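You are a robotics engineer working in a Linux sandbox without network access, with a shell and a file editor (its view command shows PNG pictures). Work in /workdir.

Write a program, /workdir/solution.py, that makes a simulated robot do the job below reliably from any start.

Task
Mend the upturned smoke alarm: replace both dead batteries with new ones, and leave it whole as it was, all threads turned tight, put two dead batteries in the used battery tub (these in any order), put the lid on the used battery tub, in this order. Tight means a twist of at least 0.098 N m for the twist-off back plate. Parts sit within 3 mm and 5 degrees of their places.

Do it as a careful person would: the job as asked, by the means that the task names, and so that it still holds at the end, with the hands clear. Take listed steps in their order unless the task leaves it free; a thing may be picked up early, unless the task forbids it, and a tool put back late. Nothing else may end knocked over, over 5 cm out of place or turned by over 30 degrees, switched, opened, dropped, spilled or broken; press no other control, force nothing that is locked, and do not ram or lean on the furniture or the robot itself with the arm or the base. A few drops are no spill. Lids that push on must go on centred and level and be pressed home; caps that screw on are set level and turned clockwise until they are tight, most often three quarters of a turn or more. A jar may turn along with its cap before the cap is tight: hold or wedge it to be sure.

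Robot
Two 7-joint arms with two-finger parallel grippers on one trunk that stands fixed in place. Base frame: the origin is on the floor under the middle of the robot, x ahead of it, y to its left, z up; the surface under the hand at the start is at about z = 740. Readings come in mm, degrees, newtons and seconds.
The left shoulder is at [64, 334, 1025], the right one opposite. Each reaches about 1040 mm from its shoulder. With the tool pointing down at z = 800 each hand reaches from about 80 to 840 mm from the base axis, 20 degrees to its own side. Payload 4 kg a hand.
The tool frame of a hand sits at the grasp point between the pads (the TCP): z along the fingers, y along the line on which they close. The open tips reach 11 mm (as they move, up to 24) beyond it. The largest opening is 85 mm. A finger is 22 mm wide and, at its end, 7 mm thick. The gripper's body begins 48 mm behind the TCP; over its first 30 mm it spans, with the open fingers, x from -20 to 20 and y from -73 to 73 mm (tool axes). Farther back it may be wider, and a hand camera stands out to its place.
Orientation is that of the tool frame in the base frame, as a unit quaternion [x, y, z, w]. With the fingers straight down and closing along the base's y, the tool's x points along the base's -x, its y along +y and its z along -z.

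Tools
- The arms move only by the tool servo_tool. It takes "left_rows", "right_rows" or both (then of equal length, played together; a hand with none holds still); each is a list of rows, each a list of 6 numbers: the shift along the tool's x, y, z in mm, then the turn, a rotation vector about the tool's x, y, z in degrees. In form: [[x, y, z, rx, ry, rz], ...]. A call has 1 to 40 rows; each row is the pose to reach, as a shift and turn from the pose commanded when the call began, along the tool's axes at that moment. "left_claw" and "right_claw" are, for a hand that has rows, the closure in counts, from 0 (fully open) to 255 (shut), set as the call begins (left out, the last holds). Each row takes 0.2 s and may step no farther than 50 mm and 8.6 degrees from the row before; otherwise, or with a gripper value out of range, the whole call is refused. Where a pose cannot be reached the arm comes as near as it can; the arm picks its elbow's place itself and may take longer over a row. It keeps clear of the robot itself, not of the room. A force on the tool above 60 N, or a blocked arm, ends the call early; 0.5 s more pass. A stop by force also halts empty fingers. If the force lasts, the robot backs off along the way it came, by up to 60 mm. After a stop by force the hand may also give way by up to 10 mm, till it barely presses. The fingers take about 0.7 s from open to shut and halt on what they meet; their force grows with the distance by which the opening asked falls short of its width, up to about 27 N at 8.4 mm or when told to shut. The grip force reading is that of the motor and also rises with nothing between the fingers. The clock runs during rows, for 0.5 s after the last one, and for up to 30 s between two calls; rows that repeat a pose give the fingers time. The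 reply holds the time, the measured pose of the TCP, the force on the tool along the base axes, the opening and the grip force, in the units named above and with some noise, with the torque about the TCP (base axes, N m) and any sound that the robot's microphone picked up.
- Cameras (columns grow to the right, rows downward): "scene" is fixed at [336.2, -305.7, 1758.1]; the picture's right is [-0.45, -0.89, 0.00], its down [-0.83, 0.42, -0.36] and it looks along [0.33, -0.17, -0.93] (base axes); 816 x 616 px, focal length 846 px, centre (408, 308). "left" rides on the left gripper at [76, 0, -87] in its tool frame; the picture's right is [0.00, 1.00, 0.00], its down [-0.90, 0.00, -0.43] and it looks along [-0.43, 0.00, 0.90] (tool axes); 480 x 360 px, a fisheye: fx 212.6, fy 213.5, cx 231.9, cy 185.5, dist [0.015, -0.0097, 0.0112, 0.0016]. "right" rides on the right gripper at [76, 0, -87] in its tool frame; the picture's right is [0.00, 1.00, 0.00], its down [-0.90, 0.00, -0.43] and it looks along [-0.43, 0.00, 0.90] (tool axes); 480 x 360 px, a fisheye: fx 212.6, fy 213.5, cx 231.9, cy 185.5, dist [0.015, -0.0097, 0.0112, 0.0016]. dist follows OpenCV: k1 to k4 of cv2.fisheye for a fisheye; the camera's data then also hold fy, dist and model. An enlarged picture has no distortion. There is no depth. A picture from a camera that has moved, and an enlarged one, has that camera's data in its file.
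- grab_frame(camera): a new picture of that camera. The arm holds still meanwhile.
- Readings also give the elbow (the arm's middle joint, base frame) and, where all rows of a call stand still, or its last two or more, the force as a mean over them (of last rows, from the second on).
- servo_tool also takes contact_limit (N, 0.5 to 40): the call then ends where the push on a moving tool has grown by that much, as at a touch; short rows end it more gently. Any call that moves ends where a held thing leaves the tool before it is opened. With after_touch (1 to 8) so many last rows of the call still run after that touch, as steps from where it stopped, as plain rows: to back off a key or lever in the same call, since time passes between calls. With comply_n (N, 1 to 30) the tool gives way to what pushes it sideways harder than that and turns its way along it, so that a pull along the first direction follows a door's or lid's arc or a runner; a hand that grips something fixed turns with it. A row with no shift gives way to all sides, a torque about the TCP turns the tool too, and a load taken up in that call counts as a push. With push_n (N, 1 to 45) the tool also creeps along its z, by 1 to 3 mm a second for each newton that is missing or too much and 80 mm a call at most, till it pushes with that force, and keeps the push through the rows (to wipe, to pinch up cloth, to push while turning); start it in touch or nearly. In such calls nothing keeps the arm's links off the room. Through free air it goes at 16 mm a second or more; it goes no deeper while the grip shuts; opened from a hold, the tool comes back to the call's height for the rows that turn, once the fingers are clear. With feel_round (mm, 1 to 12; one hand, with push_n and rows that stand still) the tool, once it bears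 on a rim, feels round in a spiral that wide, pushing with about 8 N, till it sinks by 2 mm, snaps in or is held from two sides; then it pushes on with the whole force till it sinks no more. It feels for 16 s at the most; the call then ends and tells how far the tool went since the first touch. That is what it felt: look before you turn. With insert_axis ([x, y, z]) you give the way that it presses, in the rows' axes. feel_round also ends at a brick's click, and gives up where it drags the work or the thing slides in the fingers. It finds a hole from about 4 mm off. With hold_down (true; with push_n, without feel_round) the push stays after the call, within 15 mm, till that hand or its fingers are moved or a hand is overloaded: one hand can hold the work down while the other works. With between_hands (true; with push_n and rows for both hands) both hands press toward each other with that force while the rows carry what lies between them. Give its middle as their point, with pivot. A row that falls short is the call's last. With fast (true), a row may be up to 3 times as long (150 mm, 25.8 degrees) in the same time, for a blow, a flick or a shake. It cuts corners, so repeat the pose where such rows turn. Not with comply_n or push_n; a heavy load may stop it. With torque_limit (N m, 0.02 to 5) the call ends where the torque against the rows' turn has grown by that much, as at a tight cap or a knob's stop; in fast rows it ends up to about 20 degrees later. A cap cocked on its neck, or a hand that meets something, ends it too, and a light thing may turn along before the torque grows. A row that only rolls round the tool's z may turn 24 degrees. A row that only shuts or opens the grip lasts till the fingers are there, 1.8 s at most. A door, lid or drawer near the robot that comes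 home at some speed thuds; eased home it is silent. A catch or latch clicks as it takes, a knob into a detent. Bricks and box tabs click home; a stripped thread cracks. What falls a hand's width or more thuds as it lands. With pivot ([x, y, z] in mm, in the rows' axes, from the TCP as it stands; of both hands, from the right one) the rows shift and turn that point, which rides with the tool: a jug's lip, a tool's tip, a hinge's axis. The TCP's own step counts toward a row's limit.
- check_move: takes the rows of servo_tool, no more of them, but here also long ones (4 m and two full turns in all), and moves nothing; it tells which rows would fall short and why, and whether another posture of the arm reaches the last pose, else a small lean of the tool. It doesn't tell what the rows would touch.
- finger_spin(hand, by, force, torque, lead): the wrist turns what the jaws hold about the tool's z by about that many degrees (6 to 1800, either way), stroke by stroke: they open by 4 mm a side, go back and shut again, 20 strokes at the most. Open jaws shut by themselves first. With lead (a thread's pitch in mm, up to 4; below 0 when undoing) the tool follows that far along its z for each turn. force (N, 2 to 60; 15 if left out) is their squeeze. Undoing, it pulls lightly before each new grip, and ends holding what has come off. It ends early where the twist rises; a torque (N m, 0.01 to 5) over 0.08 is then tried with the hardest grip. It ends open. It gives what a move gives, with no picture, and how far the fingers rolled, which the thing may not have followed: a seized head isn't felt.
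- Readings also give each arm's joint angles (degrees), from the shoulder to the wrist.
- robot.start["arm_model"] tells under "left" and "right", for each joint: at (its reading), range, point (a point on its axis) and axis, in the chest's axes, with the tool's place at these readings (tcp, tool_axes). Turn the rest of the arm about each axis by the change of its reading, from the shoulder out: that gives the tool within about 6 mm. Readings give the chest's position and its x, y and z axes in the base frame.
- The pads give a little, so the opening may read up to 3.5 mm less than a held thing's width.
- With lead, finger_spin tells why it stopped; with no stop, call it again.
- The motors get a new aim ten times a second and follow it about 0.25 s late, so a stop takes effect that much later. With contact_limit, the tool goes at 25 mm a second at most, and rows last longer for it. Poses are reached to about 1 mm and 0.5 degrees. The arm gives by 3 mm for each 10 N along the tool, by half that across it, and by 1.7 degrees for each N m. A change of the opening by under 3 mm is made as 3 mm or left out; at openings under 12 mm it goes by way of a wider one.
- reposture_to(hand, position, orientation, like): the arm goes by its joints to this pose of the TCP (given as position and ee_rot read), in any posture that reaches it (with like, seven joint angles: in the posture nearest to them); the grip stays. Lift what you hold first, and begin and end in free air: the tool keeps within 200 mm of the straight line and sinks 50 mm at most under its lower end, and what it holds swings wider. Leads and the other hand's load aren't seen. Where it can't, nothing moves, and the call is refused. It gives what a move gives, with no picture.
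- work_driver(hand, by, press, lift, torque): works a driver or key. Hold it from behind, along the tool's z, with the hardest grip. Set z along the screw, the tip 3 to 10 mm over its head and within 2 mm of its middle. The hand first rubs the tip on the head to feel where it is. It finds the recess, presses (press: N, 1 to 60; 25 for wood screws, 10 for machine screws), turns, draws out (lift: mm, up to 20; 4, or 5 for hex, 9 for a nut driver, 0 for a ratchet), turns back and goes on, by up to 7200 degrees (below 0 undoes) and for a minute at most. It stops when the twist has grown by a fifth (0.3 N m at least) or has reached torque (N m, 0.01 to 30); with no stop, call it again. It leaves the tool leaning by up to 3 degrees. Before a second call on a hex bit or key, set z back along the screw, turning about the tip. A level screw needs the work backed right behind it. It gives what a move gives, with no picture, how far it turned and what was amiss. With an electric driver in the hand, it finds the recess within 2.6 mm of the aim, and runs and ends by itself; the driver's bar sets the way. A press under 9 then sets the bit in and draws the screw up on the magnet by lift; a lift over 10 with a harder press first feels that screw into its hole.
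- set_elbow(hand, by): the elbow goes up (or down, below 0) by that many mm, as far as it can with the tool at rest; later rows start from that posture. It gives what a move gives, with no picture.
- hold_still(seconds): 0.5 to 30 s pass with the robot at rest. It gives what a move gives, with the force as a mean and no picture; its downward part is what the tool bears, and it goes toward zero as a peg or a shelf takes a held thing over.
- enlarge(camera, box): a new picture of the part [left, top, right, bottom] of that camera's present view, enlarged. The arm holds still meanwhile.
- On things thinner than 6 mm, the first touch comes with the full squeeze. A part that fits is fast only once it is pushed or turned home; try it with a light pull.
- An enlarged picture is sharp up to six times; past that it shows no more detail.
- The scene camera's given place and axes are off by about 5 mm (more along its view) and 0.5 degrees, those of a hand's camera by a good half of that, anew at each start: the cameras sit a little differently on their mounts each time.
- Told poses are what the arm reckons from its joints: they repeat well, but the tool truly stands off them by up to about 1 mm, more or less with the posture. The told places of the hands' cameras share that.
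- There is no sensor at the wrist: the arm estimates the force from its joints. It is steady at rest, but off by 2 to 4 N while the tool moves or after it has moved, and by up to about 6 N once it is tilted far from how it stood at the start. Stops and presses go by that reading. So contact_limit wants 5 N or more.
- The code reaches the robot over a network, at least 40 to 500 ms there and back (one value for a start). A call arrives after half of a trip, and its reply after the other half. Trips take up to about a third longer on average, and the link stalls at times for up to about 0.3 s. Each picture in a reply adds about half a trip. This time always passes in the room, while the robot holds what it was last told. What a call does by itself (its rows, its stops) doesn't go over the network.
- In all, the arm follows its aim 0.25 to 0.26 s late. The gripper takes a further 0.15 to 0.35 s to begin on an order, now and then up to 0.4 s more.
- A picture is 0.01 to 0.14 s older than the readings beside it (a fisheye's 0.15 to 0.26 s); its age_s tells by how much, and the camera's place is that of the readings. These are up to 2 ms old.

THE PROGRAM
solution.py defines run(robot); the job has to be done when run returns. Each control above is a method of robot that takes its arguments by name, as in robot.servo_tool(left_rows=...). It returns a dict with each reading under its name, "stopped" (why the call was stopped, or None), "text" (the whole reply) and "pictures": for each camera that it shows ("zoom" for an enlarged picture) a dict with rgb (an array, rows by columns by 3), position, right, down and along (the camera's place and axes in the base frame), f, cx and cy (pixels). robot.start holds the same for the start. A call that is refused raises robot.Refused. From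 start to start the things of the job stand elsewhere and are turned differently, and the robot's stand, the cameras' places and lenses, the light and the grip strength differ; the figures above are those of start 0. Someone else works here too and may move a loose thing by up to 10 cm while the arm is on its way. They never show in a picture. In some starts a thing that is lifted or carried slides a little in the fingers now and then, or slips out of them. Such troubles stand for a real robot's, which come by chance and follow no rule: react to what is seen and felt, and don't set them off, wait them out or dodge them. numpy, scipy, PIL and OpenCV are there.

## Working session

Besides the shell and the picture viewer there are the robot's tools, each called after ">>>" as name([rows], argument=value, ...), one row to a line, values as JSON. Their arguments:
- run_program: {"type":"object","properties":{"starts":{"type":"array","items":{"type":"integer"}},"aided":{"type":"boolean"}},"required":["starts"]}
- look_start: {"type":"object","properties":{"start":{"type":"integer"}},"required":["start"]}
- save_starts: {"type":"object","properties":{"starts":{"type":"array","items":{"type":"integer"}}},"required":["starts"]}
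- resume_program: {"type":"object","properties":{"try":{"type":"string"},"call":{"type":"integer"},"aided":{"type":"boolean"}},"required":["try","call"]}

Start 0 reads:
clock: 0.0
left_position: [376.3, -2.5, 1047.3]
left_ee_rot: [-0.001, 1.0, 0.0, 0.0]
left_ft_force: [0.0, 0.0, 0.0]
left_ft_torque: [0.0, 0.0, 0.0]
left_opening: 85.2
left_grasp_force: 0.1
left_joint angles: [48.0, 20.9, 2.5, 80.3, -0.9, 78.8, 134.5]
left_elbow: [164.9, 221.9, 1417.9]
right_position: [504.6, -558.3, 1021.3]
right_ee_rot: [-0.001, 1.0, 0.0, 0.0]
right_ft_force: [0.0, 0.0, 0.0]
right_ft_torque: [0.0, 0.0, 0.0]
right_opening: 85.2
right_grasp_force: 0.1
right_joint angles: [-5.8, 29.5, 36.4, 76.3, -17.3, 79.7, -138.3]
right_elbow: [269.1, -358.0, 1388.9]
chest position: [0.0, -0.1, 1024.7]
chest axes: [[1.0, 0.0004, 0.0], [-0.0004, 1.0, 0.0], [0.0, 0.0, 1.0]]
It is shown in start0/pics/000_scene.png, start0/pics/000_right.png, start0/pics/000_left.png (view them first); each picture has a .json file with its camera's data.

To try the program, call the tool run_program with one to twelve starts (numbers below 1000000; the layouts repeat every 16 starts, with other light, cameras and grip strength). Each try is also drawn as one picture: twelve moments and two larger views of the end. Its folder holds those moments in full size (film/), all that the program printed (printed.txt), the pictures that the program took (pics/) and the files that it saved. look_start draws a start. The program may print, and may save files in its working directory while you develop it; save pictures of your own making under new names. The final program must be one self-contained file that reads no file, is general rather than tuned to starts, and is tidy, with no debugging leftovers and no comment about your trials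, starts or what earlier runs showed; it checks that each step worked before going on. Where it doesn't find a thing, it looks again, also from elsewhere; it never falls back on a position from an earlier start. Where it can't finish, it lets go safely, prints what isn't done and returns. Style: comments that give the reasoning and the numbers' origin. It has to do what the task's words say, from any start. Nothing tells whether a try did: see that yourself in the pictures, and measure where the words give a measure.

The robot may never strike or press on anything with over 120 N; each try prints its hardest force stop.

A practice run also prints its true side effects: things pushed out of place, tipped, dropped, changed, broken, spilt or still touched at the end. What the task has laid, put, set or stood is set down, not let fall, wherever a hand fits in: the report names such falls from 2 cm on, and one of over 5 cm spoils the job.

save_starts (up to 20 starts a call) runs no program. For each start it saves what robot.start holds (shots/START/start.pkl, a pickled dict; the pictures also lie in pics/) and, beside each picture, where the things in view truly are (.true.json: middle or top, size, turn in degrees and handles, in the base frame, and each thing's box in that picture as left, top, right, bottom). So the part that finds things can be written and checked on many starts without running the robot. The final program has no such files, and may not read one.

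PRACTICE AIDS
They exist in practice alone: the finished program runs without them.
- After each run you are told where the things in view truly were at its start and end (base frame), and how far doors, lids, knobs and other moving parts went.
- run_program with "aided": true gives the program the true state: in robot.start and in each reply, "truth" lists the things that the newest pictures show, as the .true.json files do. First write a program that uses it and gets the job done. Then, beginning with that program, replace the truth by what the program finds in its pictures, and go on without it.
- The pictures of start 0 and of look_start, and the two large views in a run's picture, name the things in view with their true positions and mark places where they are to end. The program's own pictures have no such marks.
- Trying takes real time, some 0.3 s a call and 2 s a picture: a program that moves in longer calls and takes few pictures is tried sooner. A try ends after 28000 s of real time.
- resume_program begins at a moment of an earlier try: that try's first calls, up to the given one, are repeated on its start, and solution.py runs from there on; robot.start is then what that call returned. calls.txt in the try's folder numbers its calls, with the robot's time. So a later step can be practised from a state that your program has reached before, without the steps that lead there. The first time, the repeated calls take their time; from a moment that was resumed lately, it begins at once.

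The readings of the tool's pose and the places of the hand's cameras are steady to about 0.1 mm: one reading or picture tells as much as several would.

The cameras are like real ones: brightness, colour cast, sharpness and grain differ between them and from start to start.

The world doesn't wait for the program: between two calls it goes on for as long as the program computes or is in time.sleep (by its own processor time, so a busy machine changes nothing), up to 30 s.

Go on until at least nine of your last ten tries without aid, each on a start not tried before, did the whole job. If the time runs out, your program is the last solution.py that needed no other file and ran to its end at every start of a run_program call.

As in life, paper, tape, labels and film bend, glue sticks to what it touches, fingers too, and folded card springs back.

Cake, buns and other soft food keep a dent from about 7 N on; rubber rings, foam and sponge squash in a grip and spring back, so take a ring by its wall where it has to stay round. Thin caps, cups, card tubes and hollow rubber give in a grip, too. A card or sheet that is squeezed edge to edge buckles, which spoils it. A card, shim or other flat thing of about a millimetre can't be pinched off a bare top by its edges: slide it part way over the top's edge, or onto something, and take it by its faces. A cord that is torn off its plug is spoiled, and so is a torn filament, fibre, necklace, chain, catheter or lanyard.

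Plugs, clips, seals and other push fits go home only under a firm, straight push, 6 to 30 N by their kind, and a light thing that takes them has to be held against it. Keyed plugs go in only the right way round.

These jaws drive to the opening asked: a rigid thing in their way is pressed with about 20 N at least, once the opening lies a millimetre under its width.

```bash
cd /workdir; ls -laR . | head -50; cat start0/pics/*.json; nproc; free -g; python3 -c "import cv2, scipy, numpy; print(cv2.__version__, scipy.__version__, numpy.__version__)"; python3 --version
```

```text
.:
total 16
drwxr-xr-x  4 agent agent 4096 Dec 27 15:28 .
drwxr-xr-x 22 root  root  4096 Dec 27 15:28 ..
drwxr-xr-x  2 agent agent 4096 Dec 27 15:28 pics
drwxr-xr-x  3 agent agent 4096 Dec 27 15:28 start0

./pics:
total 8
drwxr-xr-x 2 agent agent 4096 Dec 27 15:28 .
drwxr-xr-x 4 agent agent 4096 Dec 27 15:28 ..

./start0:
total 12
drwxr-xr-x 3 agent agent 4096 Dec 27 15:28 .
drwxr-xr-x 4 agent agent 4096 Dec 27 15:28 ..
drwxr-xr-x 2 agent agent 4096 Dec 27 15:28 pics

./start0/pics:
total 1112
drwxr-xr-x 2 agent agent   4096 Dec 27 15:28 .
drwxr-xr-x 3 agent agent   4096 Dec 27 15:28 ..
-rw-r--r-- 1 agent agent    267 Jan  1  1970 000_left.json
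-rw-r--r-- 1 agent agent 216766 Jan  1  1970 000_left.png
-rw-r--r-- 1 agent agent    269 Jan  1  1970 000_right.json
-rw-r--r-- 1 agent agent 261322 Jan  1  1970 000_right.png
-rw-r--r-- 1 agent agent    194 Jan  1  1970 000_scene.json
-rw-r--r-- 1 agent agent 638820 Jan  1  1970 000_scene.png
{"position": [299.8, -2.8, 1133.2], "right": [-0.0015, 1.0, 0.0006], "down": [0.9021, 0.0011, 0.4316], "along": [0.4316, 0.0011, -0.9021], "f": 212.6, "cx": 231.9, "cy": 185.5, "fy": 213.5, "dist": [0.015, -0.0097, 0.0112, 0.0016], "model": "fisheye", "age_s": 0.226}{"position": [428.0, -557.8, 1108.3], "right": [-0.0015, 1.0, 0.0001], "down": [0.9022, 0.0013, 0.4313], "along": [0.4313, 0.0008, -0.9022], "f": 212.6, "cx": 231.9, "cy": 185.5, "fy": 213.5, "dist": [0.015, -0.0097, 0.0112, 0.0016], "model": "fisheye", "age_s": 0.227}{"position": [336.2, -305.7, 1758.1], "right": [-0.4521, -0.892, 0.0], "down": [-0.8304, 0.4209, -0.365], "along": [0.3256, -0.165, -0.931], "f": 846.2, "cx": 408.0, "cy": 308.0, "age_s": 0.087}2
               total        used        free      shared  buff/cache   available
Mem:               3           0           3           0           0           3
Swap:              0           0           0
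4.12.0 1.16.1 2.3.5
Python 3.13.15
```

View /workdir/start0/pics/000_scene.png

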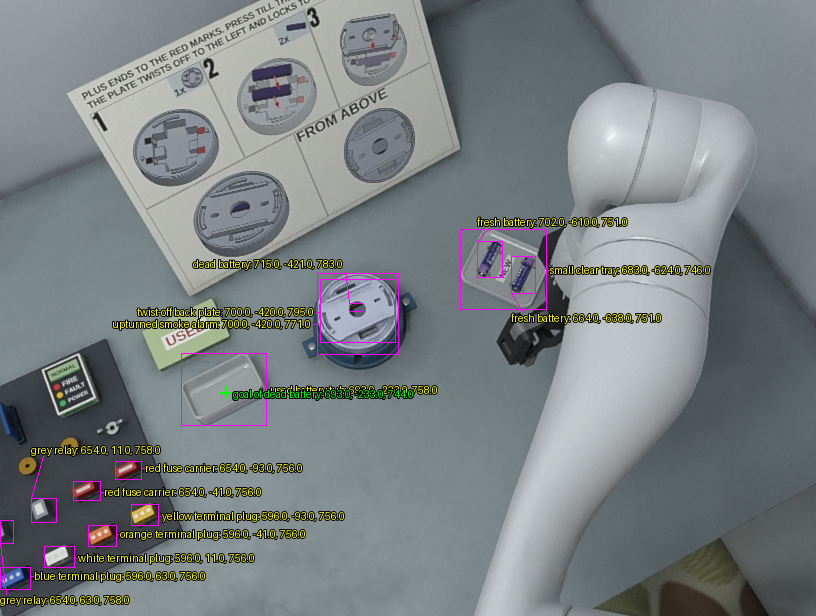

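View /workdir/start0/pics/000_right.png

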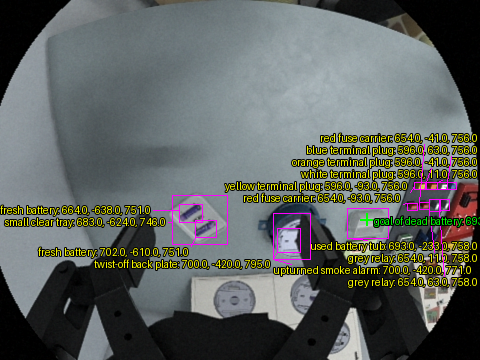

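View /workdir/start0/pics/000_left.png

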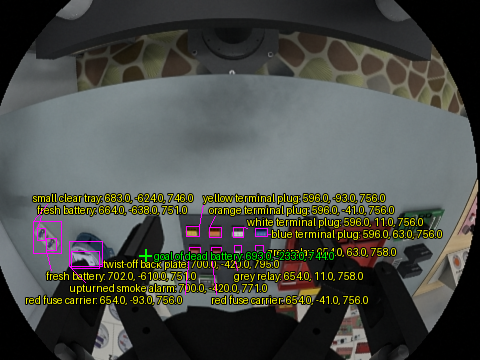

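>>> save_starts(starts=[0,1,2,3,4,5,6,7,8,9,10,11,12,13,14,15])

```text
shots/0: start.pkl, pics/000_scene.true.json, pics/000_right.true.json, pics/000_left.true.json
shots/1: start.pkl, pics/000_scene.true.json, pics/000_right.true.json, pics/000_left.true.json
shots/2: start.pkl, pics/000_scene.true.json, pics/000_right.true.json, pics/000_left.true.json
shots/3: start.pkl, pics/000_scene.true.json, pics/000_right.true.json, pics/000_left.true.json
shots/4: start.pkl, pics/000_scene.true.json, pics/000_right.true.json, pics/000_left.true.json
shots/5: start.pkl, pics/000_scene.true.json, pics/000_right.true.json, pics/000_left.true.json
shots/6: start.pkl, pics/000_scene.true.json, pics/000_right.true.json, pics/000_left.true.json
shots/7: start.pkl, pics/000_scene.true.json, pics/000_right.true.json, pics/000_left.true.json
shots/8: start.pkl, pics/000_scene.true.json, pics/000_right.true.json, pics/000_left.true.json
shots/9: start.pkl, pics/000_scene.true.json, pics/000_right.true.json, pics/000_left.true.json
shots/10: start.pkl, pics/000_scene.true.json, pics/000_right.true.json, pics/000_left.true.json
shots/11: start.pkl, pics/000_scene.true.json, pics/000_right.true.json, pics/000_left.true.json
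shots/12: start.pkl, pics/000_scene.true.json, pics/000_right.true.json, pics/000_left.true.json
shots/13: start.pkl, pics/000_scene.true.json, pics/000_right.true.json, pics/000_left.true.json
shots/14: start.pkl, pics/000_scene.true.json, pics/000_right.true.json, pics/000_left.true.json
shots/15: start.pkl, pics/000_scene.true.json, pics/000_right.true.json, pics/000_left.true.json
```

```bash
cd /workdir; ls -R shots/0; cat shots/0/pics/000_scene.true.json; echo; python3 -c "
import pickle
d=pickle.load(open('shots/0/start.pkl','rb'))
for k,v in d.items():
    if k=='pictures':
        for c,p in v.items(): print(c,{a:(b if a!='rgb' else b.shape) for a,b in p.items()})
    else: print(k, ':', v)
"
```

```text
shots/0:
pics
start.pkl

shots/0/pics:
000_left.json
000_left.png
000_left.true.json
000_right.json
000_right.png
000_right.true.json
000_scene.json
000_scene.png
000_scene.true.json
{"time_s": 0.0, "things": [{"name": "fresh battery", "centre": [664.0, -638.0, 751.0], "size": [50.0, 14.0, 14.0], "yaw": -53.0, "tilt": 0, "foot_top_z": [744.0, 758.0], "box": [511, 256, 535, 293]}, {"name": "fresh battery", "centre": [702.0, -610.0, 751.0], "size": [50.0, 14.0, 14.0], "yaw": 127.0, "tilt": 0, "foot_top_z": [744.0, 758.0], "box": [477, 241, 502, 277]}, {"name": "twist-off back plate", "centre": [700.0, -420.0, 795.0], "size": [91.0, 54.0, 8.0], "yaw": -90.0, "tilt": 0, "foot_top_z": [791.0, 799.0], "box": [320, 279, 395, 342]}, {"name": "dead battery", "centre": [715.0, -421.0, 783.0], "size": [50.0, 14.0, 14.0], "yaw": -90.0, "tilt": 0, "foot_top_z": [776.0, 790.0], "box": [349, 303, 363, 311]}, {"name": "used battery tub", "top": [693.0, -233.0, 744.0], "size": [82.0, 44.0], "yaw": 92.0}, {"name": "used battery tub", "centre": [693.0, -233.0, 758.0], "size": [90.0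, 52.0, 36.0], "yaw": 92.0, "tilt": 0, "foot_top_z": [740.0, 776.0], "box": [181, 353, 266, 425]}, {"name": "small clear tray", "centre": [683.0, -624.0, 746.0], "size": [85.0, 100.0, 12.0], "yaw": -53.0, "tilt": 0, "foot_top_z": [740.0, 752.0], "box": [460, 229, 546, 309]}, {"name": "upturned smoke alarm", "centre": [700.0, -420.0, 771.0], "size": [100.0, 100.0, 47.0], "yaw": -90.0, "tilt": 0, "foot_top_z": [748.0, 795.0], "box": [317, 273, 398, 354]}, {"name": "white terminal plug", "centre": [596.0, 11.0, 756.0], "size": [24.0, 13.0, 21.0], "yaw": -90.0, "tilt": 0, "foot_top_z": [746.0, 767.0], "box": [44, 546, 74, 567]}, {"name": "orange terminal plug", "centre": [596.0, -41.0, 756.0], "size": [24.0, 13.0, 21.0], "yaw": -90.0, "tilt": 0, "foot_top_z": [746.0, 767.0], "box": [88, 525, 116, 546]}, {"name": "blue terminal plug", "centre": [596.0, 63.0, 756.0], "size": [24.0, 13.0, 21.0], "yaw": -90.0, "tilt": 0, "foot_top_z": [746.0, 767.0], "box": [0, 567, 30, 589]}, {"name": "yellow terminal plug", "centre": [596.0, -93.0, 756.0], "size": [24.0, 13.0, 21.0], "yaw": -90.0, "tilt": 0, "foot_top_z": [746.0, 767.0], "box": [131, 504, 158, 525]}, {"name": "grey relay", "centre": [654.0, 11.0, 758.0], "size": [15.0, 20.0, 24.0], "yaw": -90.0, "tilt": 0, "foot_top_z": [746.0, 770.0], "box": [31, 498, 56, 522]}, {"name": "red fuse carrier", "centre": [654.0, -41.0, 756.0], "size": [24.0, 10.0, 20.0], "yaw": -90.0, "tilt": 0, "foot_top_z": [746.0, 766.0], "box": [73, 481, 100, 500]}, {"name": "grey relay", "centre": [654.0, 63.0, 758.0], "size": [15.0, 20.0, 24.0], "yaw": -90.0, "tilt": 0, "foot_top_z": [746.0, 770.0], "box": [0, 520, 13, 543]}, {"name": "red fuse carrier", "centre": [654.0, -93.0, 756.0], "size": [24.0, 10.0, 20.0], "yaw": -90.0, "tilt": 0, "foot_top_z": [746.0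, 766.0], "box": [115, 461, 141, 479]}]}
stopped : None
text : clock: 0.0
left_position: [376.3, -2.5, 1047.3]
left_ee_rot: [-0.001, 1.0, 0.0, 0.0]
left_ft_force: [0.0, 0.0, 0.0]
left_ft_torque: [0.0, 0.0, 0.0]
left_opening: 85.2
left_grasp_force: 0.1
left_joint angles: [48.0, 20.9, 2.5, 80.3, -0.9, 78.8, 134.5]
left_elbow: [164.9, 221.9, 1417.9]
right_position: [504.6, -558.3, 1021.3]
right_ee_rot: [-0.001, 1.0, 0.0, 0.0]
right_ft_force: [0.0, 0.0, 0.0]
right_ft_torque: [0.0, 0.0, 0.0]
right_opening: 85.2
right_grasp_force: 0.1
right_joint angles: [-5.8, 29.5, 36.4, 76.3, -17.3, 79.7, -138.3]
right_elbow: [269.1, -358.0, 1388.9]
chest position: [0.0, -0.1, 1024.7]
chest axes: [[1.0, 0.0004, 0.0], [-0.0004, 1.0, 0.0], [0.0, 0.0, 1.0]]
clock : 0.0
left_position : [376.3, -2.5, 1047.3]
left_ee_rot : [-0.001, 1.0, 0.0, 0.0]
left_ft_force : [0.0, 0.0, 0.0]
left_ft_torque : [0.0, 0.0, 0.0]
left_opening : 85.2
left_grasp_force : 0.1
left_joint angles : [48.0, 20.9, 2.5, 80.3, -0.9, 78.8, 134.5]
left_elbow : [164.9, 221.9, 1417.9]
right_position : [504.6, -558.3, 1021.3]
right_ee_rot : [-0.001, 1.0, 0.0, 0.0]
right_ft_force : [0.0, 0.0, 0.0]
right_ft_torque : [0.0, 0.0, 0.0]
right_opening : 85.2
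right_grasp_force : 0.1
right_joint angles : [-5.8, 29.5, 36.4, 76.3, -17.3, 79.7, -138.3]
right_elbow : [269.1, -358.0, 1388.9]
chest position : [0.0, -0.1, 1024.7]
chest axes : [[1.0, 0.0004, 0.0], [-0.0004, 1.0, 0.0], [0.0, 0.0, 1.0]]
scene {'position': array([ 336.2, -305.7, 1758.1]), 'right': array([-0.4521, -0.892 ,  0.    ]), 'down': array([-0.8304,  0.4209, -0.365 ]), 'along': array([ 0.3256, -0.165 , -0.931 ]), 'f': 846.2, 'cx': 408.0, 'cy': 308.0, 'age_s': 0.087, 'rgb': (616, 816, 3)}
right {'position': array([ 428. , -557.8, 1108.3]), 'right': array([-1.5e-03,  1.0e+00,  1.0e-04]), 'down': array([0.9022, 0.0013, 0.4313]), 'along': array([ 4.313e-01,  8.000e-04, -9.022e-01]), 'f': 212.6, 'cx': 231.9, 'cy': 185.5, 'fy': 213.5, 'dist': array([ 0.015 , -0.0097,  0.0112,  0.0016]), 'model': 'fisheye', 'age_s': 0.227, 'rgb': (360, 480, 3)}
left {'position': array([ 299.8,   -2.8, 1133.2]), 'right': array([-1.5e-03,  1.0e+00,  6.0e-04]), 'down': array([0.9021, 0.0011, 0.4316]), 'along': array([ 0.4316,  0.0011, -0.9021]), 'f': 212.6, 'cx': 231.9, 'cy': 185.5, 'fy': 213.5, 'dist': array([ 0.015 , -0.0097,  0.0112,  0.0016]), 'model': 'fisheye', 'age_s': 0.226, 'rgb': (360, 480, 3)}
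arm_model : {'left': {'at': [47.96, 20.91, 2.48, 80.29, -0.88, 78.82, 134.5], 'range': [[-175.0, 175.0], [-126.0, 126.0], [-175.0, 175.0], [2.0, 145.0], [-175.0, 175.0], [-117.0, 117.0], [-175.0, 175.0]], 'point': [[60.0, 330.0, -128.4], [64.0, 333.6, 0.0], [119.0, 282.1, 196.5], [164.7, 221.9, 392.9], [303.6, 71.7, 352.4], [376.4, -2.5, 331.9], [376.3, -2.6, 164.4]], 'axis': [[0.0, 0.0, -1.0], [0.7426, 0.6697, 0.0], [0.239, -0.2651, 0.9341], [0.7148, 0.6991, 0.0155], [0.6881, -0.6993, -0.1939], [0.7128, 0.7013, 0.0004], [0.0003, 0.0003, -1.0]], 'slides': [False, False, False, False, False, False, False], 'tcp': [376.3, -2.6, 22.4], 'tool_axes': [[-1.0, -0.0006, -0.0003], [-0.0006, 1.0, 0.0003], [0.0003, 0.0003, -1.0]]}, 'right': {'at': [-5.8, 29.54, 36.36, 76.27, -17.29, 79.66, -138.33], 'range': [[-175.0, 175.0], [-126.0, 126.0], [-175.0, 175.0], [2.0, 145.0], [-175.0, 175.0], [-117.0, 117.0], [-175.0, 175.0]], 'point': [[60.0, -330.0, -128.4], [59.5, -335.3, 0.0], [162.0, -352.2, 183.0], [269.0, -357.9, 364.2], [426.1, -489.3, 325.0], [504.1, -558.4, 306.0], [504.2, -558.3, 138.5]], 'axis': [[0.0, 0.0, 1.0], [0.101, 0.9949, 0.0], [-0.4906, 0.0498, -0.87], [0.5945, 0.7491, -0.2923], [-0.7354, 0.6535, 0.1793], [0.6643, 0.7475, 0.0], [-0.0001, 0.0001, 1.0]], 'slides': [False, False, False, False, False, False, False], 'tcp': [504.2, -558.3, -3.5], 'tool_axes': [[-1.0, -0.0007, -0.0001], [-0.0007, 1.0, -0.0001], [0.0001, -0.0001, -1.0]]}}
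```

```bash
cd /workdir; python3 -c "
import pickle, json, numpy as np, cv2
ims=[]
for s in range(16):
    d=pickle.load(open(f'shots/{s}/start.pkl','rb'))
    print('==',s, d['left_position'], d['right_position'], d['chest position'], d['scene']['position'], d['scene']['along'], d['scene']['f'], d['right']['f'])
    seen={}
    for c in ['scene','right','left']:
        t=json.load(open(f'shots/{s}/pics/000_{c}.true.json'))
        for th in t['things']:
            if any(w in th['name'] for w in ['plug','relay','fuse']): continue
            key=(th['name'],tuple(th.get('centre',th.get('top'))))
            seen[key]=th
    for k,th in sorted(seen.items()):
        print('  ',{a:b for a,b in th.items() if a not in ('box','foot_top_z','tilt')})
    ims.append(d['scene']['rgb'])
for j in range(4):
    m=np.vstack([np.hstack(ims[4*j+2*i:4*j+2*i+2]) for i in range(2)])
    cv2.imwrite(f'm{j}.png',m[:,:,::-1])
"
```

```text
Traceback (most recent call last):
  File "<string>", line 6, in <module>
    print('==',s, d['left_position'], d['right_position'], d['chest position'], d['scene']['position'], d['scene']['along'], d['scene']['f'], d['right']['f'])
                                                                                ~^^^^^^^^^
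KeyError: 'scene'
```

View /workdir/m0.png

```text
The path /workdir/m0.png does not exist. Please provide a valid path.
```

```bash
cd /workdir; python3 -c "
import pickle, json, numpy as np, cv2
ims=[]
for s in range(16):
    d=pickle.load(open(f'shots/{s}/start.pkl','rb'))
    P=d['pictures']
    print('==',s, d['left_position'], d['right_position'], d['chest position'], P['scene']['position'], P['scene']['along'], P['scene']['f'], P['right']['f'])
    seen={}
    for c in ['scene','right','left']:
        t=json.load(open(f'shots/{s}/pics/000_{c}.true.json'))
        for th in t['things']:
            if any(w in th['name'] for w in ['plug','relay','fuse']): continue
            key=(th['name'],tuple(th.get('centre',th.get('top'))))
            seen[key]=th
    for k,th in sorted(seen.items()):
        print('  ',*[b for a,b in th.items() if a not in ('box','foot_top_z','tilt')])
    ims.append(P['scene']['rgb'])
for j in range(4):
    m=np.vstack([np.hstack(ims[4*j+2*i:4*j+2*i+2]) for i in range(2)])
    cv2.imwrite(f'm{j}.png',m[:,:,::-1])
"
```

```text
== 0 [376.3, -2.5, 1047.3] [504.6, -558.3, 1021.3] [0.0, -0.1, 1024.7] [ 336.2 -305.7 1758.1] [ 0.3256 -0.165  -0.931 ] 846.2 212.6
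   dead battery [715.0, -421.0, 783.0] [50.0, 14.0, 14.0] -90.0
   fresh battery [664.0, -638.0, 751.0] [50.0, 14.0, 14.0] -53.0
   fresh battery [702.0, -610.0, 751.0] [50.0, 14.0, 14.0] 127.0
   small clear tray [683.0, -624.0, 746.0] [85.0, 100.0, 12.0] -53.0
   twist-off back plate [700.0, -420.0, 795.0] [91.0, 54.0, 8.0] -90.0
   upturned smoke alarm [700.0, -420.0, 771.0] [100.0, 100.0, 47.0] -90.0
   used battery tub [693.0, -233.0, 744.0] [82.0, 44.0] 92.0
   used battery tub [693.0, -233.0, 758.0] [90.0, 52.0, 36.0] 92.0
== 1 [537.6, -80.4, 1020.7] [408.4, -475.7, 1109.3] [0.1, 0.1, 1024.8] [ 280.2 -757.7 1530.4] [ 0.3428  0.489  -0.8021] 846.2 212.6
   brass thumb nut [662.0, -41.0, 753.0] [20.0, 20.0, 14.0] -90.0
   dark parts holder [645.0, -15.0, 748.0] [216.0, 270.0, 16.0] -90.0
   dead battery [665.0, -421.0, 783.0] [50.0, 14.0, 14.0] -90.0
   fresh battery [583.0, -548.0, 751.0] [50.0, 14.0, 14.0] -97.0
   fresh battery [631.0, -555.0, 751.0] [50.0, 14.0, 14.0] 83.0
   twist-off back plate [650.0, -420.0, 795.0] [91.0, 54.0, 8.0] -90.0
   used battery tub [573.0, -245.0, 744.0] [82.0, 44.0] -117.0
   used battery tub [573.0, -245.0, 758.0] [90.0, 52.0, 36.0] -117.0
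   wing nut [662.0, -93.0, 755.0] [36.0, 15.0, 18.0] -90.0
== 2 [374.6, -36.8, 1028.8] [434.6, -451.7, 1100.9] [0.0, -0.0, 1024.8] [ 201.  -866.7 1447.7] [ 0.5678  0.5127 -0.644 ] 846.2 212.6
   dead battery [735.0, -471.0, 783.0] [50.0, 14.0, 14.0] -90.0
   dead battery [764.0, -471.0, 783.0] [50.0, 14.0, 14.0] -90.0
   fresh battery [640.0, -591.0, 751.0] [50.0, 14.0, 14.0] -106.0
   fresh battery [686.0, -605.0, 751.0] [50.0, 14.0, 14.0] 74.0
   small clear tray [663.0, -598.0, 746.0] [85.0, 100.0, 12.0] -106.0
   twist-off back plate [750.0, -470.0, 795.0] [91.0, 54.0, 8.0] -90.0
   used battery tub [622.0, -467.0, 744.0] [82.0, 44.0] 0.0
   used battery tub [622.0, -467.0, 758.0] [90.0, 52.0, 36.0] 0.0
== 3 [375.0, -27.9, 1030.0] [324.3, -483.4, 1085.9] [0.0, -0.1, 1024.8] [ 222.1   46.7 1598.5] [ 0.4056 -0.5465 -0.7327] 846.2 212.6
   brass thumb nut [662.0, -41.0, 753.0] [20.0, 20.0, 14.0] -90.0
   dark parts holder [645.0, -15.0, 748.0] [216.0, 270.0, 16.0] -90.0
   dead battery [665.0, -421.0, 783.0] [50.0, 14.0, 14.0] -90.0
   fresh battery [628.0, -616.0, 751.0] [50.0, 14.0, 14.0] -76.0
   fresh battery [674.0, -604.0, 751.0] [50.0, 14.0, 14.0] 104.0
   twist-off back plate [650.0, -420.0, 795.0] [91.0, 54.0, 8.0] -90.0
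   used battery tub [518.0, -431.0, 744.0] [82.0, 44.0] -148.0
   used battery tub [518.0, -431.0, 758.0] [90.0, 52.0, 36.0] -148.0
== 4 [375.9, -15.4, 1023.3] [359.9, -490.7, 1089.0] [0.0, -0.1, 1024.8] [ 309.7 -819.8 1542.7] [ 0.4095  0.4979 -0.7645] 846.2 212.6
   brass thumb nut [662.0, -41.0, 753.0] [20.0, 20.0, 14.0] -90.0
   dark parts holder [645.0, -15.0, 748.0] [216.0, 270.0, 16.0] -90.0
   dead battery [664.0, -421.0, 783.0] [50.0, 14.0, 14.0] -90.0
   fresh battery [674.0, -583.0, 751.0] [50.0, 14.0, 14.0] -88.0
   fresh battery [722.0, -582.0, 751.0] [50.0, 14.0, 14.0] 92.0
   twist-off back plate [650.0, -420.0, 795.0] [91.0, 54.0, 8.0] -90.0
   used battery tub [554.0, -219.0, 744.0] [82.0, 44.0] 0.0
   used battery tub [554.0, -219.0, 758.0] [90.0, 52.0, 36.0] 0.0
== 5 [533.3, -98.9, 1023.7] [440.4, -610.0, 1062.2] [0.0, 0.0, 1024.8] [  32.1  126.8 1408.1] [ 0.5547 -0.5825 -0.5941] 788.6 212.6
   brass thumb nut [662.0, -41.0, 753.0] [20.0, 20.0, 14.0] -90.0
   dead battery [635.0, -421.0, 783.0] [50.0, 14.0, 14.0] -90.0
   dead battery [664.0, -421.0, 783.0] [50.0, 14.0, 14.0] -90.0
   fresh battery [633.0, -647.0, 751.0] [50.0, 14.0, 14.0] -52.0
   fresh battery [671.0, -618.0, 751.0] [50.0, 14.0, 14.0] 128.0
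   green tub lid [601.0, -221.0, 745.0] [96.0, 58.0, 11.0] -61.0
   twist-off back plate [650.0, -420.0, 795.0] [91.0, 54.0, 8.0] -90.0
   used battery tub [408.0, -268.0, 744.0] [82.0, 44.0] -151.0
   used battery tub [408.0, -268.0, 758.0] [90.0, 52.0, 36.0] -151.0
   wing nut [662.0, -93.0, 755.0] [36.0, 15.0, 18.0] -90.0
== 6 [376.2, -10.8, 1095.6] [485.8, -518.9, 1018.3] [-0.0, -0.0, 1024.7] [ 332.2  372.9 1380.6] [ 0.3112 -0.7971 -0.5175] 846.2 212.6
   dead battery [714.0, -421.0, 783.0] [50.0, 14.0, 14.0] -90.0
   fresh battery [736.0, -563.0, 751.0] [50.0, 14.0, 14.0] -85.0
   fresh battery [784.0, -559.0, 751.0] [50.0, 14.0, 14.0] 95.0
   green tub lid [759.0, -300.0, 745.0] [96.0, 58.0, 11.0] -109.0
   small clear tray [760.0, -561.0, 746.0] [85.0, 100.0, 12.0] -85.0
   twist-off back plate [700.0, -420.0, 795.0] [91.0, 54.0, 8.0] -90.0
   upturned smoke alarm [700.0, -420.0, 771.0] [100.0, 100.0, 47.0] -90.0
   used battery tub [618.0, -231.0, 744.0] [82.0, 44.0] 24.0
   used battery tub [618.0, -231.0, 758.0] [90.0, 52.0, 36.0] 24.0
== 7 [451.9, -83.2, 1036.3] [332.6, -485.5, 1065.6] [-0.0, 0.0, 1024.8] [ 311.9 -543.6 1703.7] [ 0.3039  0.0155 -0.9526] 720.9 212.6
   brass thumb nut [662.0, -41.0, 753.0] [20.0, 20.0, 14.0] -90.0
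   dead battery [665.0, -421.0, 783.0] [50.0, 14.0, 14.0] -90.0
   fresh battery [659.0, -625.0, 751.0] [50.0, 14.0, 14.0] -92.0
   fresh battery [707.0, -626.0, 751.0] [50.0, 14.0, 14.0] 88.0
   twist-off back plate [650.0, -420.0, 795.0] [91.0, 54.0, 8.0] -90.0
   used battery tub [548.0, -574.0, 744.0] [82.0, 44.0] 89.0
   used battery tub [548.0, -574.0, 758.0] [90.0, 52.0, 36.0] 89.0
   wing nut [662.0, -93.0, 755.0] [36.0, 15.0, 18.0] -90.0
== 8 [532.9, -106.0, 1007.2] [427.3, -458.5, 1064.2] [0.1, 0.0, 1024.7] [ 377.1 -491.7 1698.9] [ 0.161   0.0727 -0.9843] 635.9 212.6
   brass thumb nut [662.0, -41.0, 753.0] [20.0, 20.0, 14.0] -90.0
   dark parts holder [645.0, -15.0, 748.0] [216.0, 270.0, 16.0] -90.0
   dead battery [665.0, -421.0, 783.0] [50.0, 14.0, 14.0] -90.0
   fresh battery [528.0, -602.0, 751.0] [50.0, 14.0, 14.0] -100.0
   fresh battery [575.0, -610.0, 751.0] [50.0, 14.0, 14.0] 80.0
   twist-off back plate [650.0, -420.0, 795.0] [91.0, 54.0, 8.0] -90.0
   used battery tub [538.0, -234.0, 744.0] [82.0, 44.0] 165.0
   used battery tub [538.0, -234.0, 758.0] [90.0, 52.0, 36.0] 165.0
   wing nut [662.0, -93.0, 755.0] [36.0, 15.0, 18.0] -90.0
== 9 [375.9, -5.9, 1113.1] [349.7, -478.1, 1025.2] [0.0, 0.0, 1024.9] [ 216.2 -710.8 1583.4] [ 0.3994  0.4028 -0.8235] 846.2 212.6
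   dead battery [665.0, -421.0, 783.0] [50.0, 14.0, 14.0] -90.0
   fresh battery [601.0, -551.0, 751.0] [50.0, 14.0, 14.0] -121.0
   fresh battery [642.0, -576.0, 751.0] [50.0, 14.0, 14.0] 59.0
   small clear tray [622.0, -564.0, 746.0] [85.0, 100.0, 12.0] -121.0
   twist-off back plate [650.0, -420.0, 795.0] [91.0, 54.0, 8.0] -90.0
   upturned smoke alarm [650.0, -420.0, 771.0] [100.0, 100.0, 47.0] -90.0
   used battery tub [587.0, -230.0, 744.0] [82.0, 44.0] -167.0
   used battery tub [587.0, -230.0, 758.0] [90.0, 52.0, 36.0] -167.0
== 10 [376.1, -17.8, 1037.2] [441.7, -543.3, 1061.8] [0.1, -0.1, 1024.8] [-187.9  547.8 2062.9] [ 0.4492 -0.6198 -0.6434] 846.2 212.6
   dark parts holder [645.0, -65.0, 748.0] [216.0, 270.0, 16.0] -90.0
   fresh battery [629.0, -619.0, 751.0] [50.0, 14.0, 14.0] -70.0
   fresh battery [674.0, -602.0, 751.0] [50.0, 14.0, 14.0] 110.0
   small clear tray [652.0, -611.0, 746.0] [85.0, 100.0, 12.0] -70.0
   twist-off back plate [650.0, -470.0, 795.0] [91.0, 54.0, 8.0] -90.0
   upturned smoke alarm [650.0, -470.0, 771.0] [100.0, 100.0, 47.0] -90.0
   used battery tub [521.0, -656.0, 744.0] [82.0, 44.0] -81.0
   used battery tub [521.0, -656.0, 758.0] [90.0, 52.0, 36.0] -81.0
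== 11 [451.5, -87.1, 1097.8] [405.1, -428.9, 1113.1] [-0.2, 0.2, 1024.9] [ 372.7  320.6 1395.8] [ 0.1135 -0.8093 -0.5764] 687.9 212.6
   brass thumb nut [662.0, -41.0, 753.0] [20.0, 20.0, 14.0] -90.0
   dark parts holder [645.0, -15.0, 748.0] [216.0, 270.0, 16.0] -90.0
   fresh battery [637.0, -639.0, 751.0] [50.0, 14.0, 14.0] -61.0
   fresh battery [679.0, -616.0, 751.0] [50.0, 14.0, 14.0] 119.0
   twist-off back plate [650.0, -420.0, 795.0] [91.0, 54.0, 8.0] -90.0
   used battery tub [389.0, -260.0, 744.0] [82.0, 44.0] -139.0
   used battery tub [389.0, -260.0, 758.0] [90.0, 52.0, 36.0] -139.0
   wing nut [662.0, -93.0, 755.0] [36.0, 15.0, 18.0] -90.0
== 12 [375.3, -25.7, 1032.3] [368.6, -561.9, 1071.7] [-0.1, -0.0, 1024.6] [  99.7   85.2 1633.6] [ 0.4092 -0.5394 -0.7359] 846.2 212.6
   dark parts holder [645.0, -15.0, 748.0] [216.0, 270.0, 16.0] -90.0
   dead battery [664.0, -421.0, 783.0] [50.0, 14.0, 14.0] -90.0
   fresh battery [513.0, -544.0, 751.0] [50.0, 14.0, 14.0] -95.0
   fresh battery [561.0, -548.0, 751.0] [50.0, 14.0, 14.0] 85.0
   small clear tray [537.0, -546.0, 746.0] [85.0, 100.0, 12.0] -95.0
   twist-off back plate [650.0, -420.0, 795.0] [91.0, 54.0, 8.0] -90.0
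   used battery tub [407.0, -392.0, 744.0] [82.0, 44.0] -16.0
   used battery tub [407.0, -392.0, 758.0] [90.0, 52.0, 36.0] -16.0
== 13 [543.3, -6.3, 1073.7] [445.9, -493.3, 1089.1] [0.0, -0.0, 1024.9] [  40.5  184.2 1919.9] [ 0.4075 -0.4714 -0.7821] 846.2 212.6
   brass thumb nut [662.0, -41.0, 753.0] [20.0, 20.0, 14.0] -90.0
   brass thumb nut [662.0, 11.0, 753.0] [20.0, 20.0, 14.0] -90.0
   dead battery [664.0, -421.0, 783.0] [50.0, 14.0, 14.0] -90.0
   fresh battery [655.0, -555.0, 751.0] [50.0, 14.0, 14.0] -90.0
   fresh battery [703.0, -554.0, 751.0] [50.0, 14.0, 14.0] 90.0
   twist-off back plate [650.0, -420.0, 795.0] [91.0, 54.0, 8.0] -90.0
   used battery tub [573.0, -236.0, 744.0] [82.0, 44.0] 62.0
   used battery tub [573.0, -236.0, 758.0] [90.0, 52.0, 36.0] 62.0
== 14 [375.8, -22.2, 1038.4] [370.6, -575.0, 1036.3] [-0.1, 0.1, 1024.9] [ 460.7 -805.9 1552.4] [ 0.2195  0.5401 -0.8125] 839.2 212.6
   dark parts holder [695.0, -15.0, 748.0] [216.0, 270.0, 16.0] -90.0
   dead battery [714.0, -421.0, 783.0] [50.0, 14.0, 14.0] -90.0
   fresh battery [549.0, -504.0, 751.0] [50.0, 14.0, 14.0] -114.0
   fresh battery [593.0, -523.0, 751.0] [50.0, 14.0, 14.0] 66.0
   small clear tray [571.0, -513.0, 746.0] [85.0, 100.0, 12.0] -114.0
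   twist-off back plate [700.0, -420.0, 795.0] [91.0, 54.0, 8.0] -90.0
   used battery tub [540.0, -256.0, 744.0] [82.0, 44.0] 78.0
   used battery tub [540.0, -256.0, 758.0] [90.0, 52.0, 36.0] 78.0
== 15 [376.2, -1.2, 1110.8] [369.8, -531.7, 1069.3] [-0.0, -0.1, 1024.6] [ 383.6  363.6 1489.6] [ 0.2716 -0.7561 -0.5955] 846.2 212.6
   fresh battery [558.0, -598.0, 751.0] [50.0, 14.0, 14.0] -53.0
   fresh battery [596.0, -570.0, 751.0] [50.0, 14.0, 14.0] 127.0
   small clear tray [577.0, -584.0, 746.0] [85.0, 100.0, 12.0] -53.0
   twist-off back plate [650.0, -420.0, 795.0] [91.0, 54.0, 8.0] -90.0
   upturned smoke alarm [650.0, -420.0, 771.0] [100.0, 100.0, 47.0] -90.0
   used battery tub [500.0, -338.0, 744.0] [82.0, 44.0] 48.0
   used battery tub [500.0, -338.0, 758.0] [90.0, 52.0, 36.0] 48.0
```

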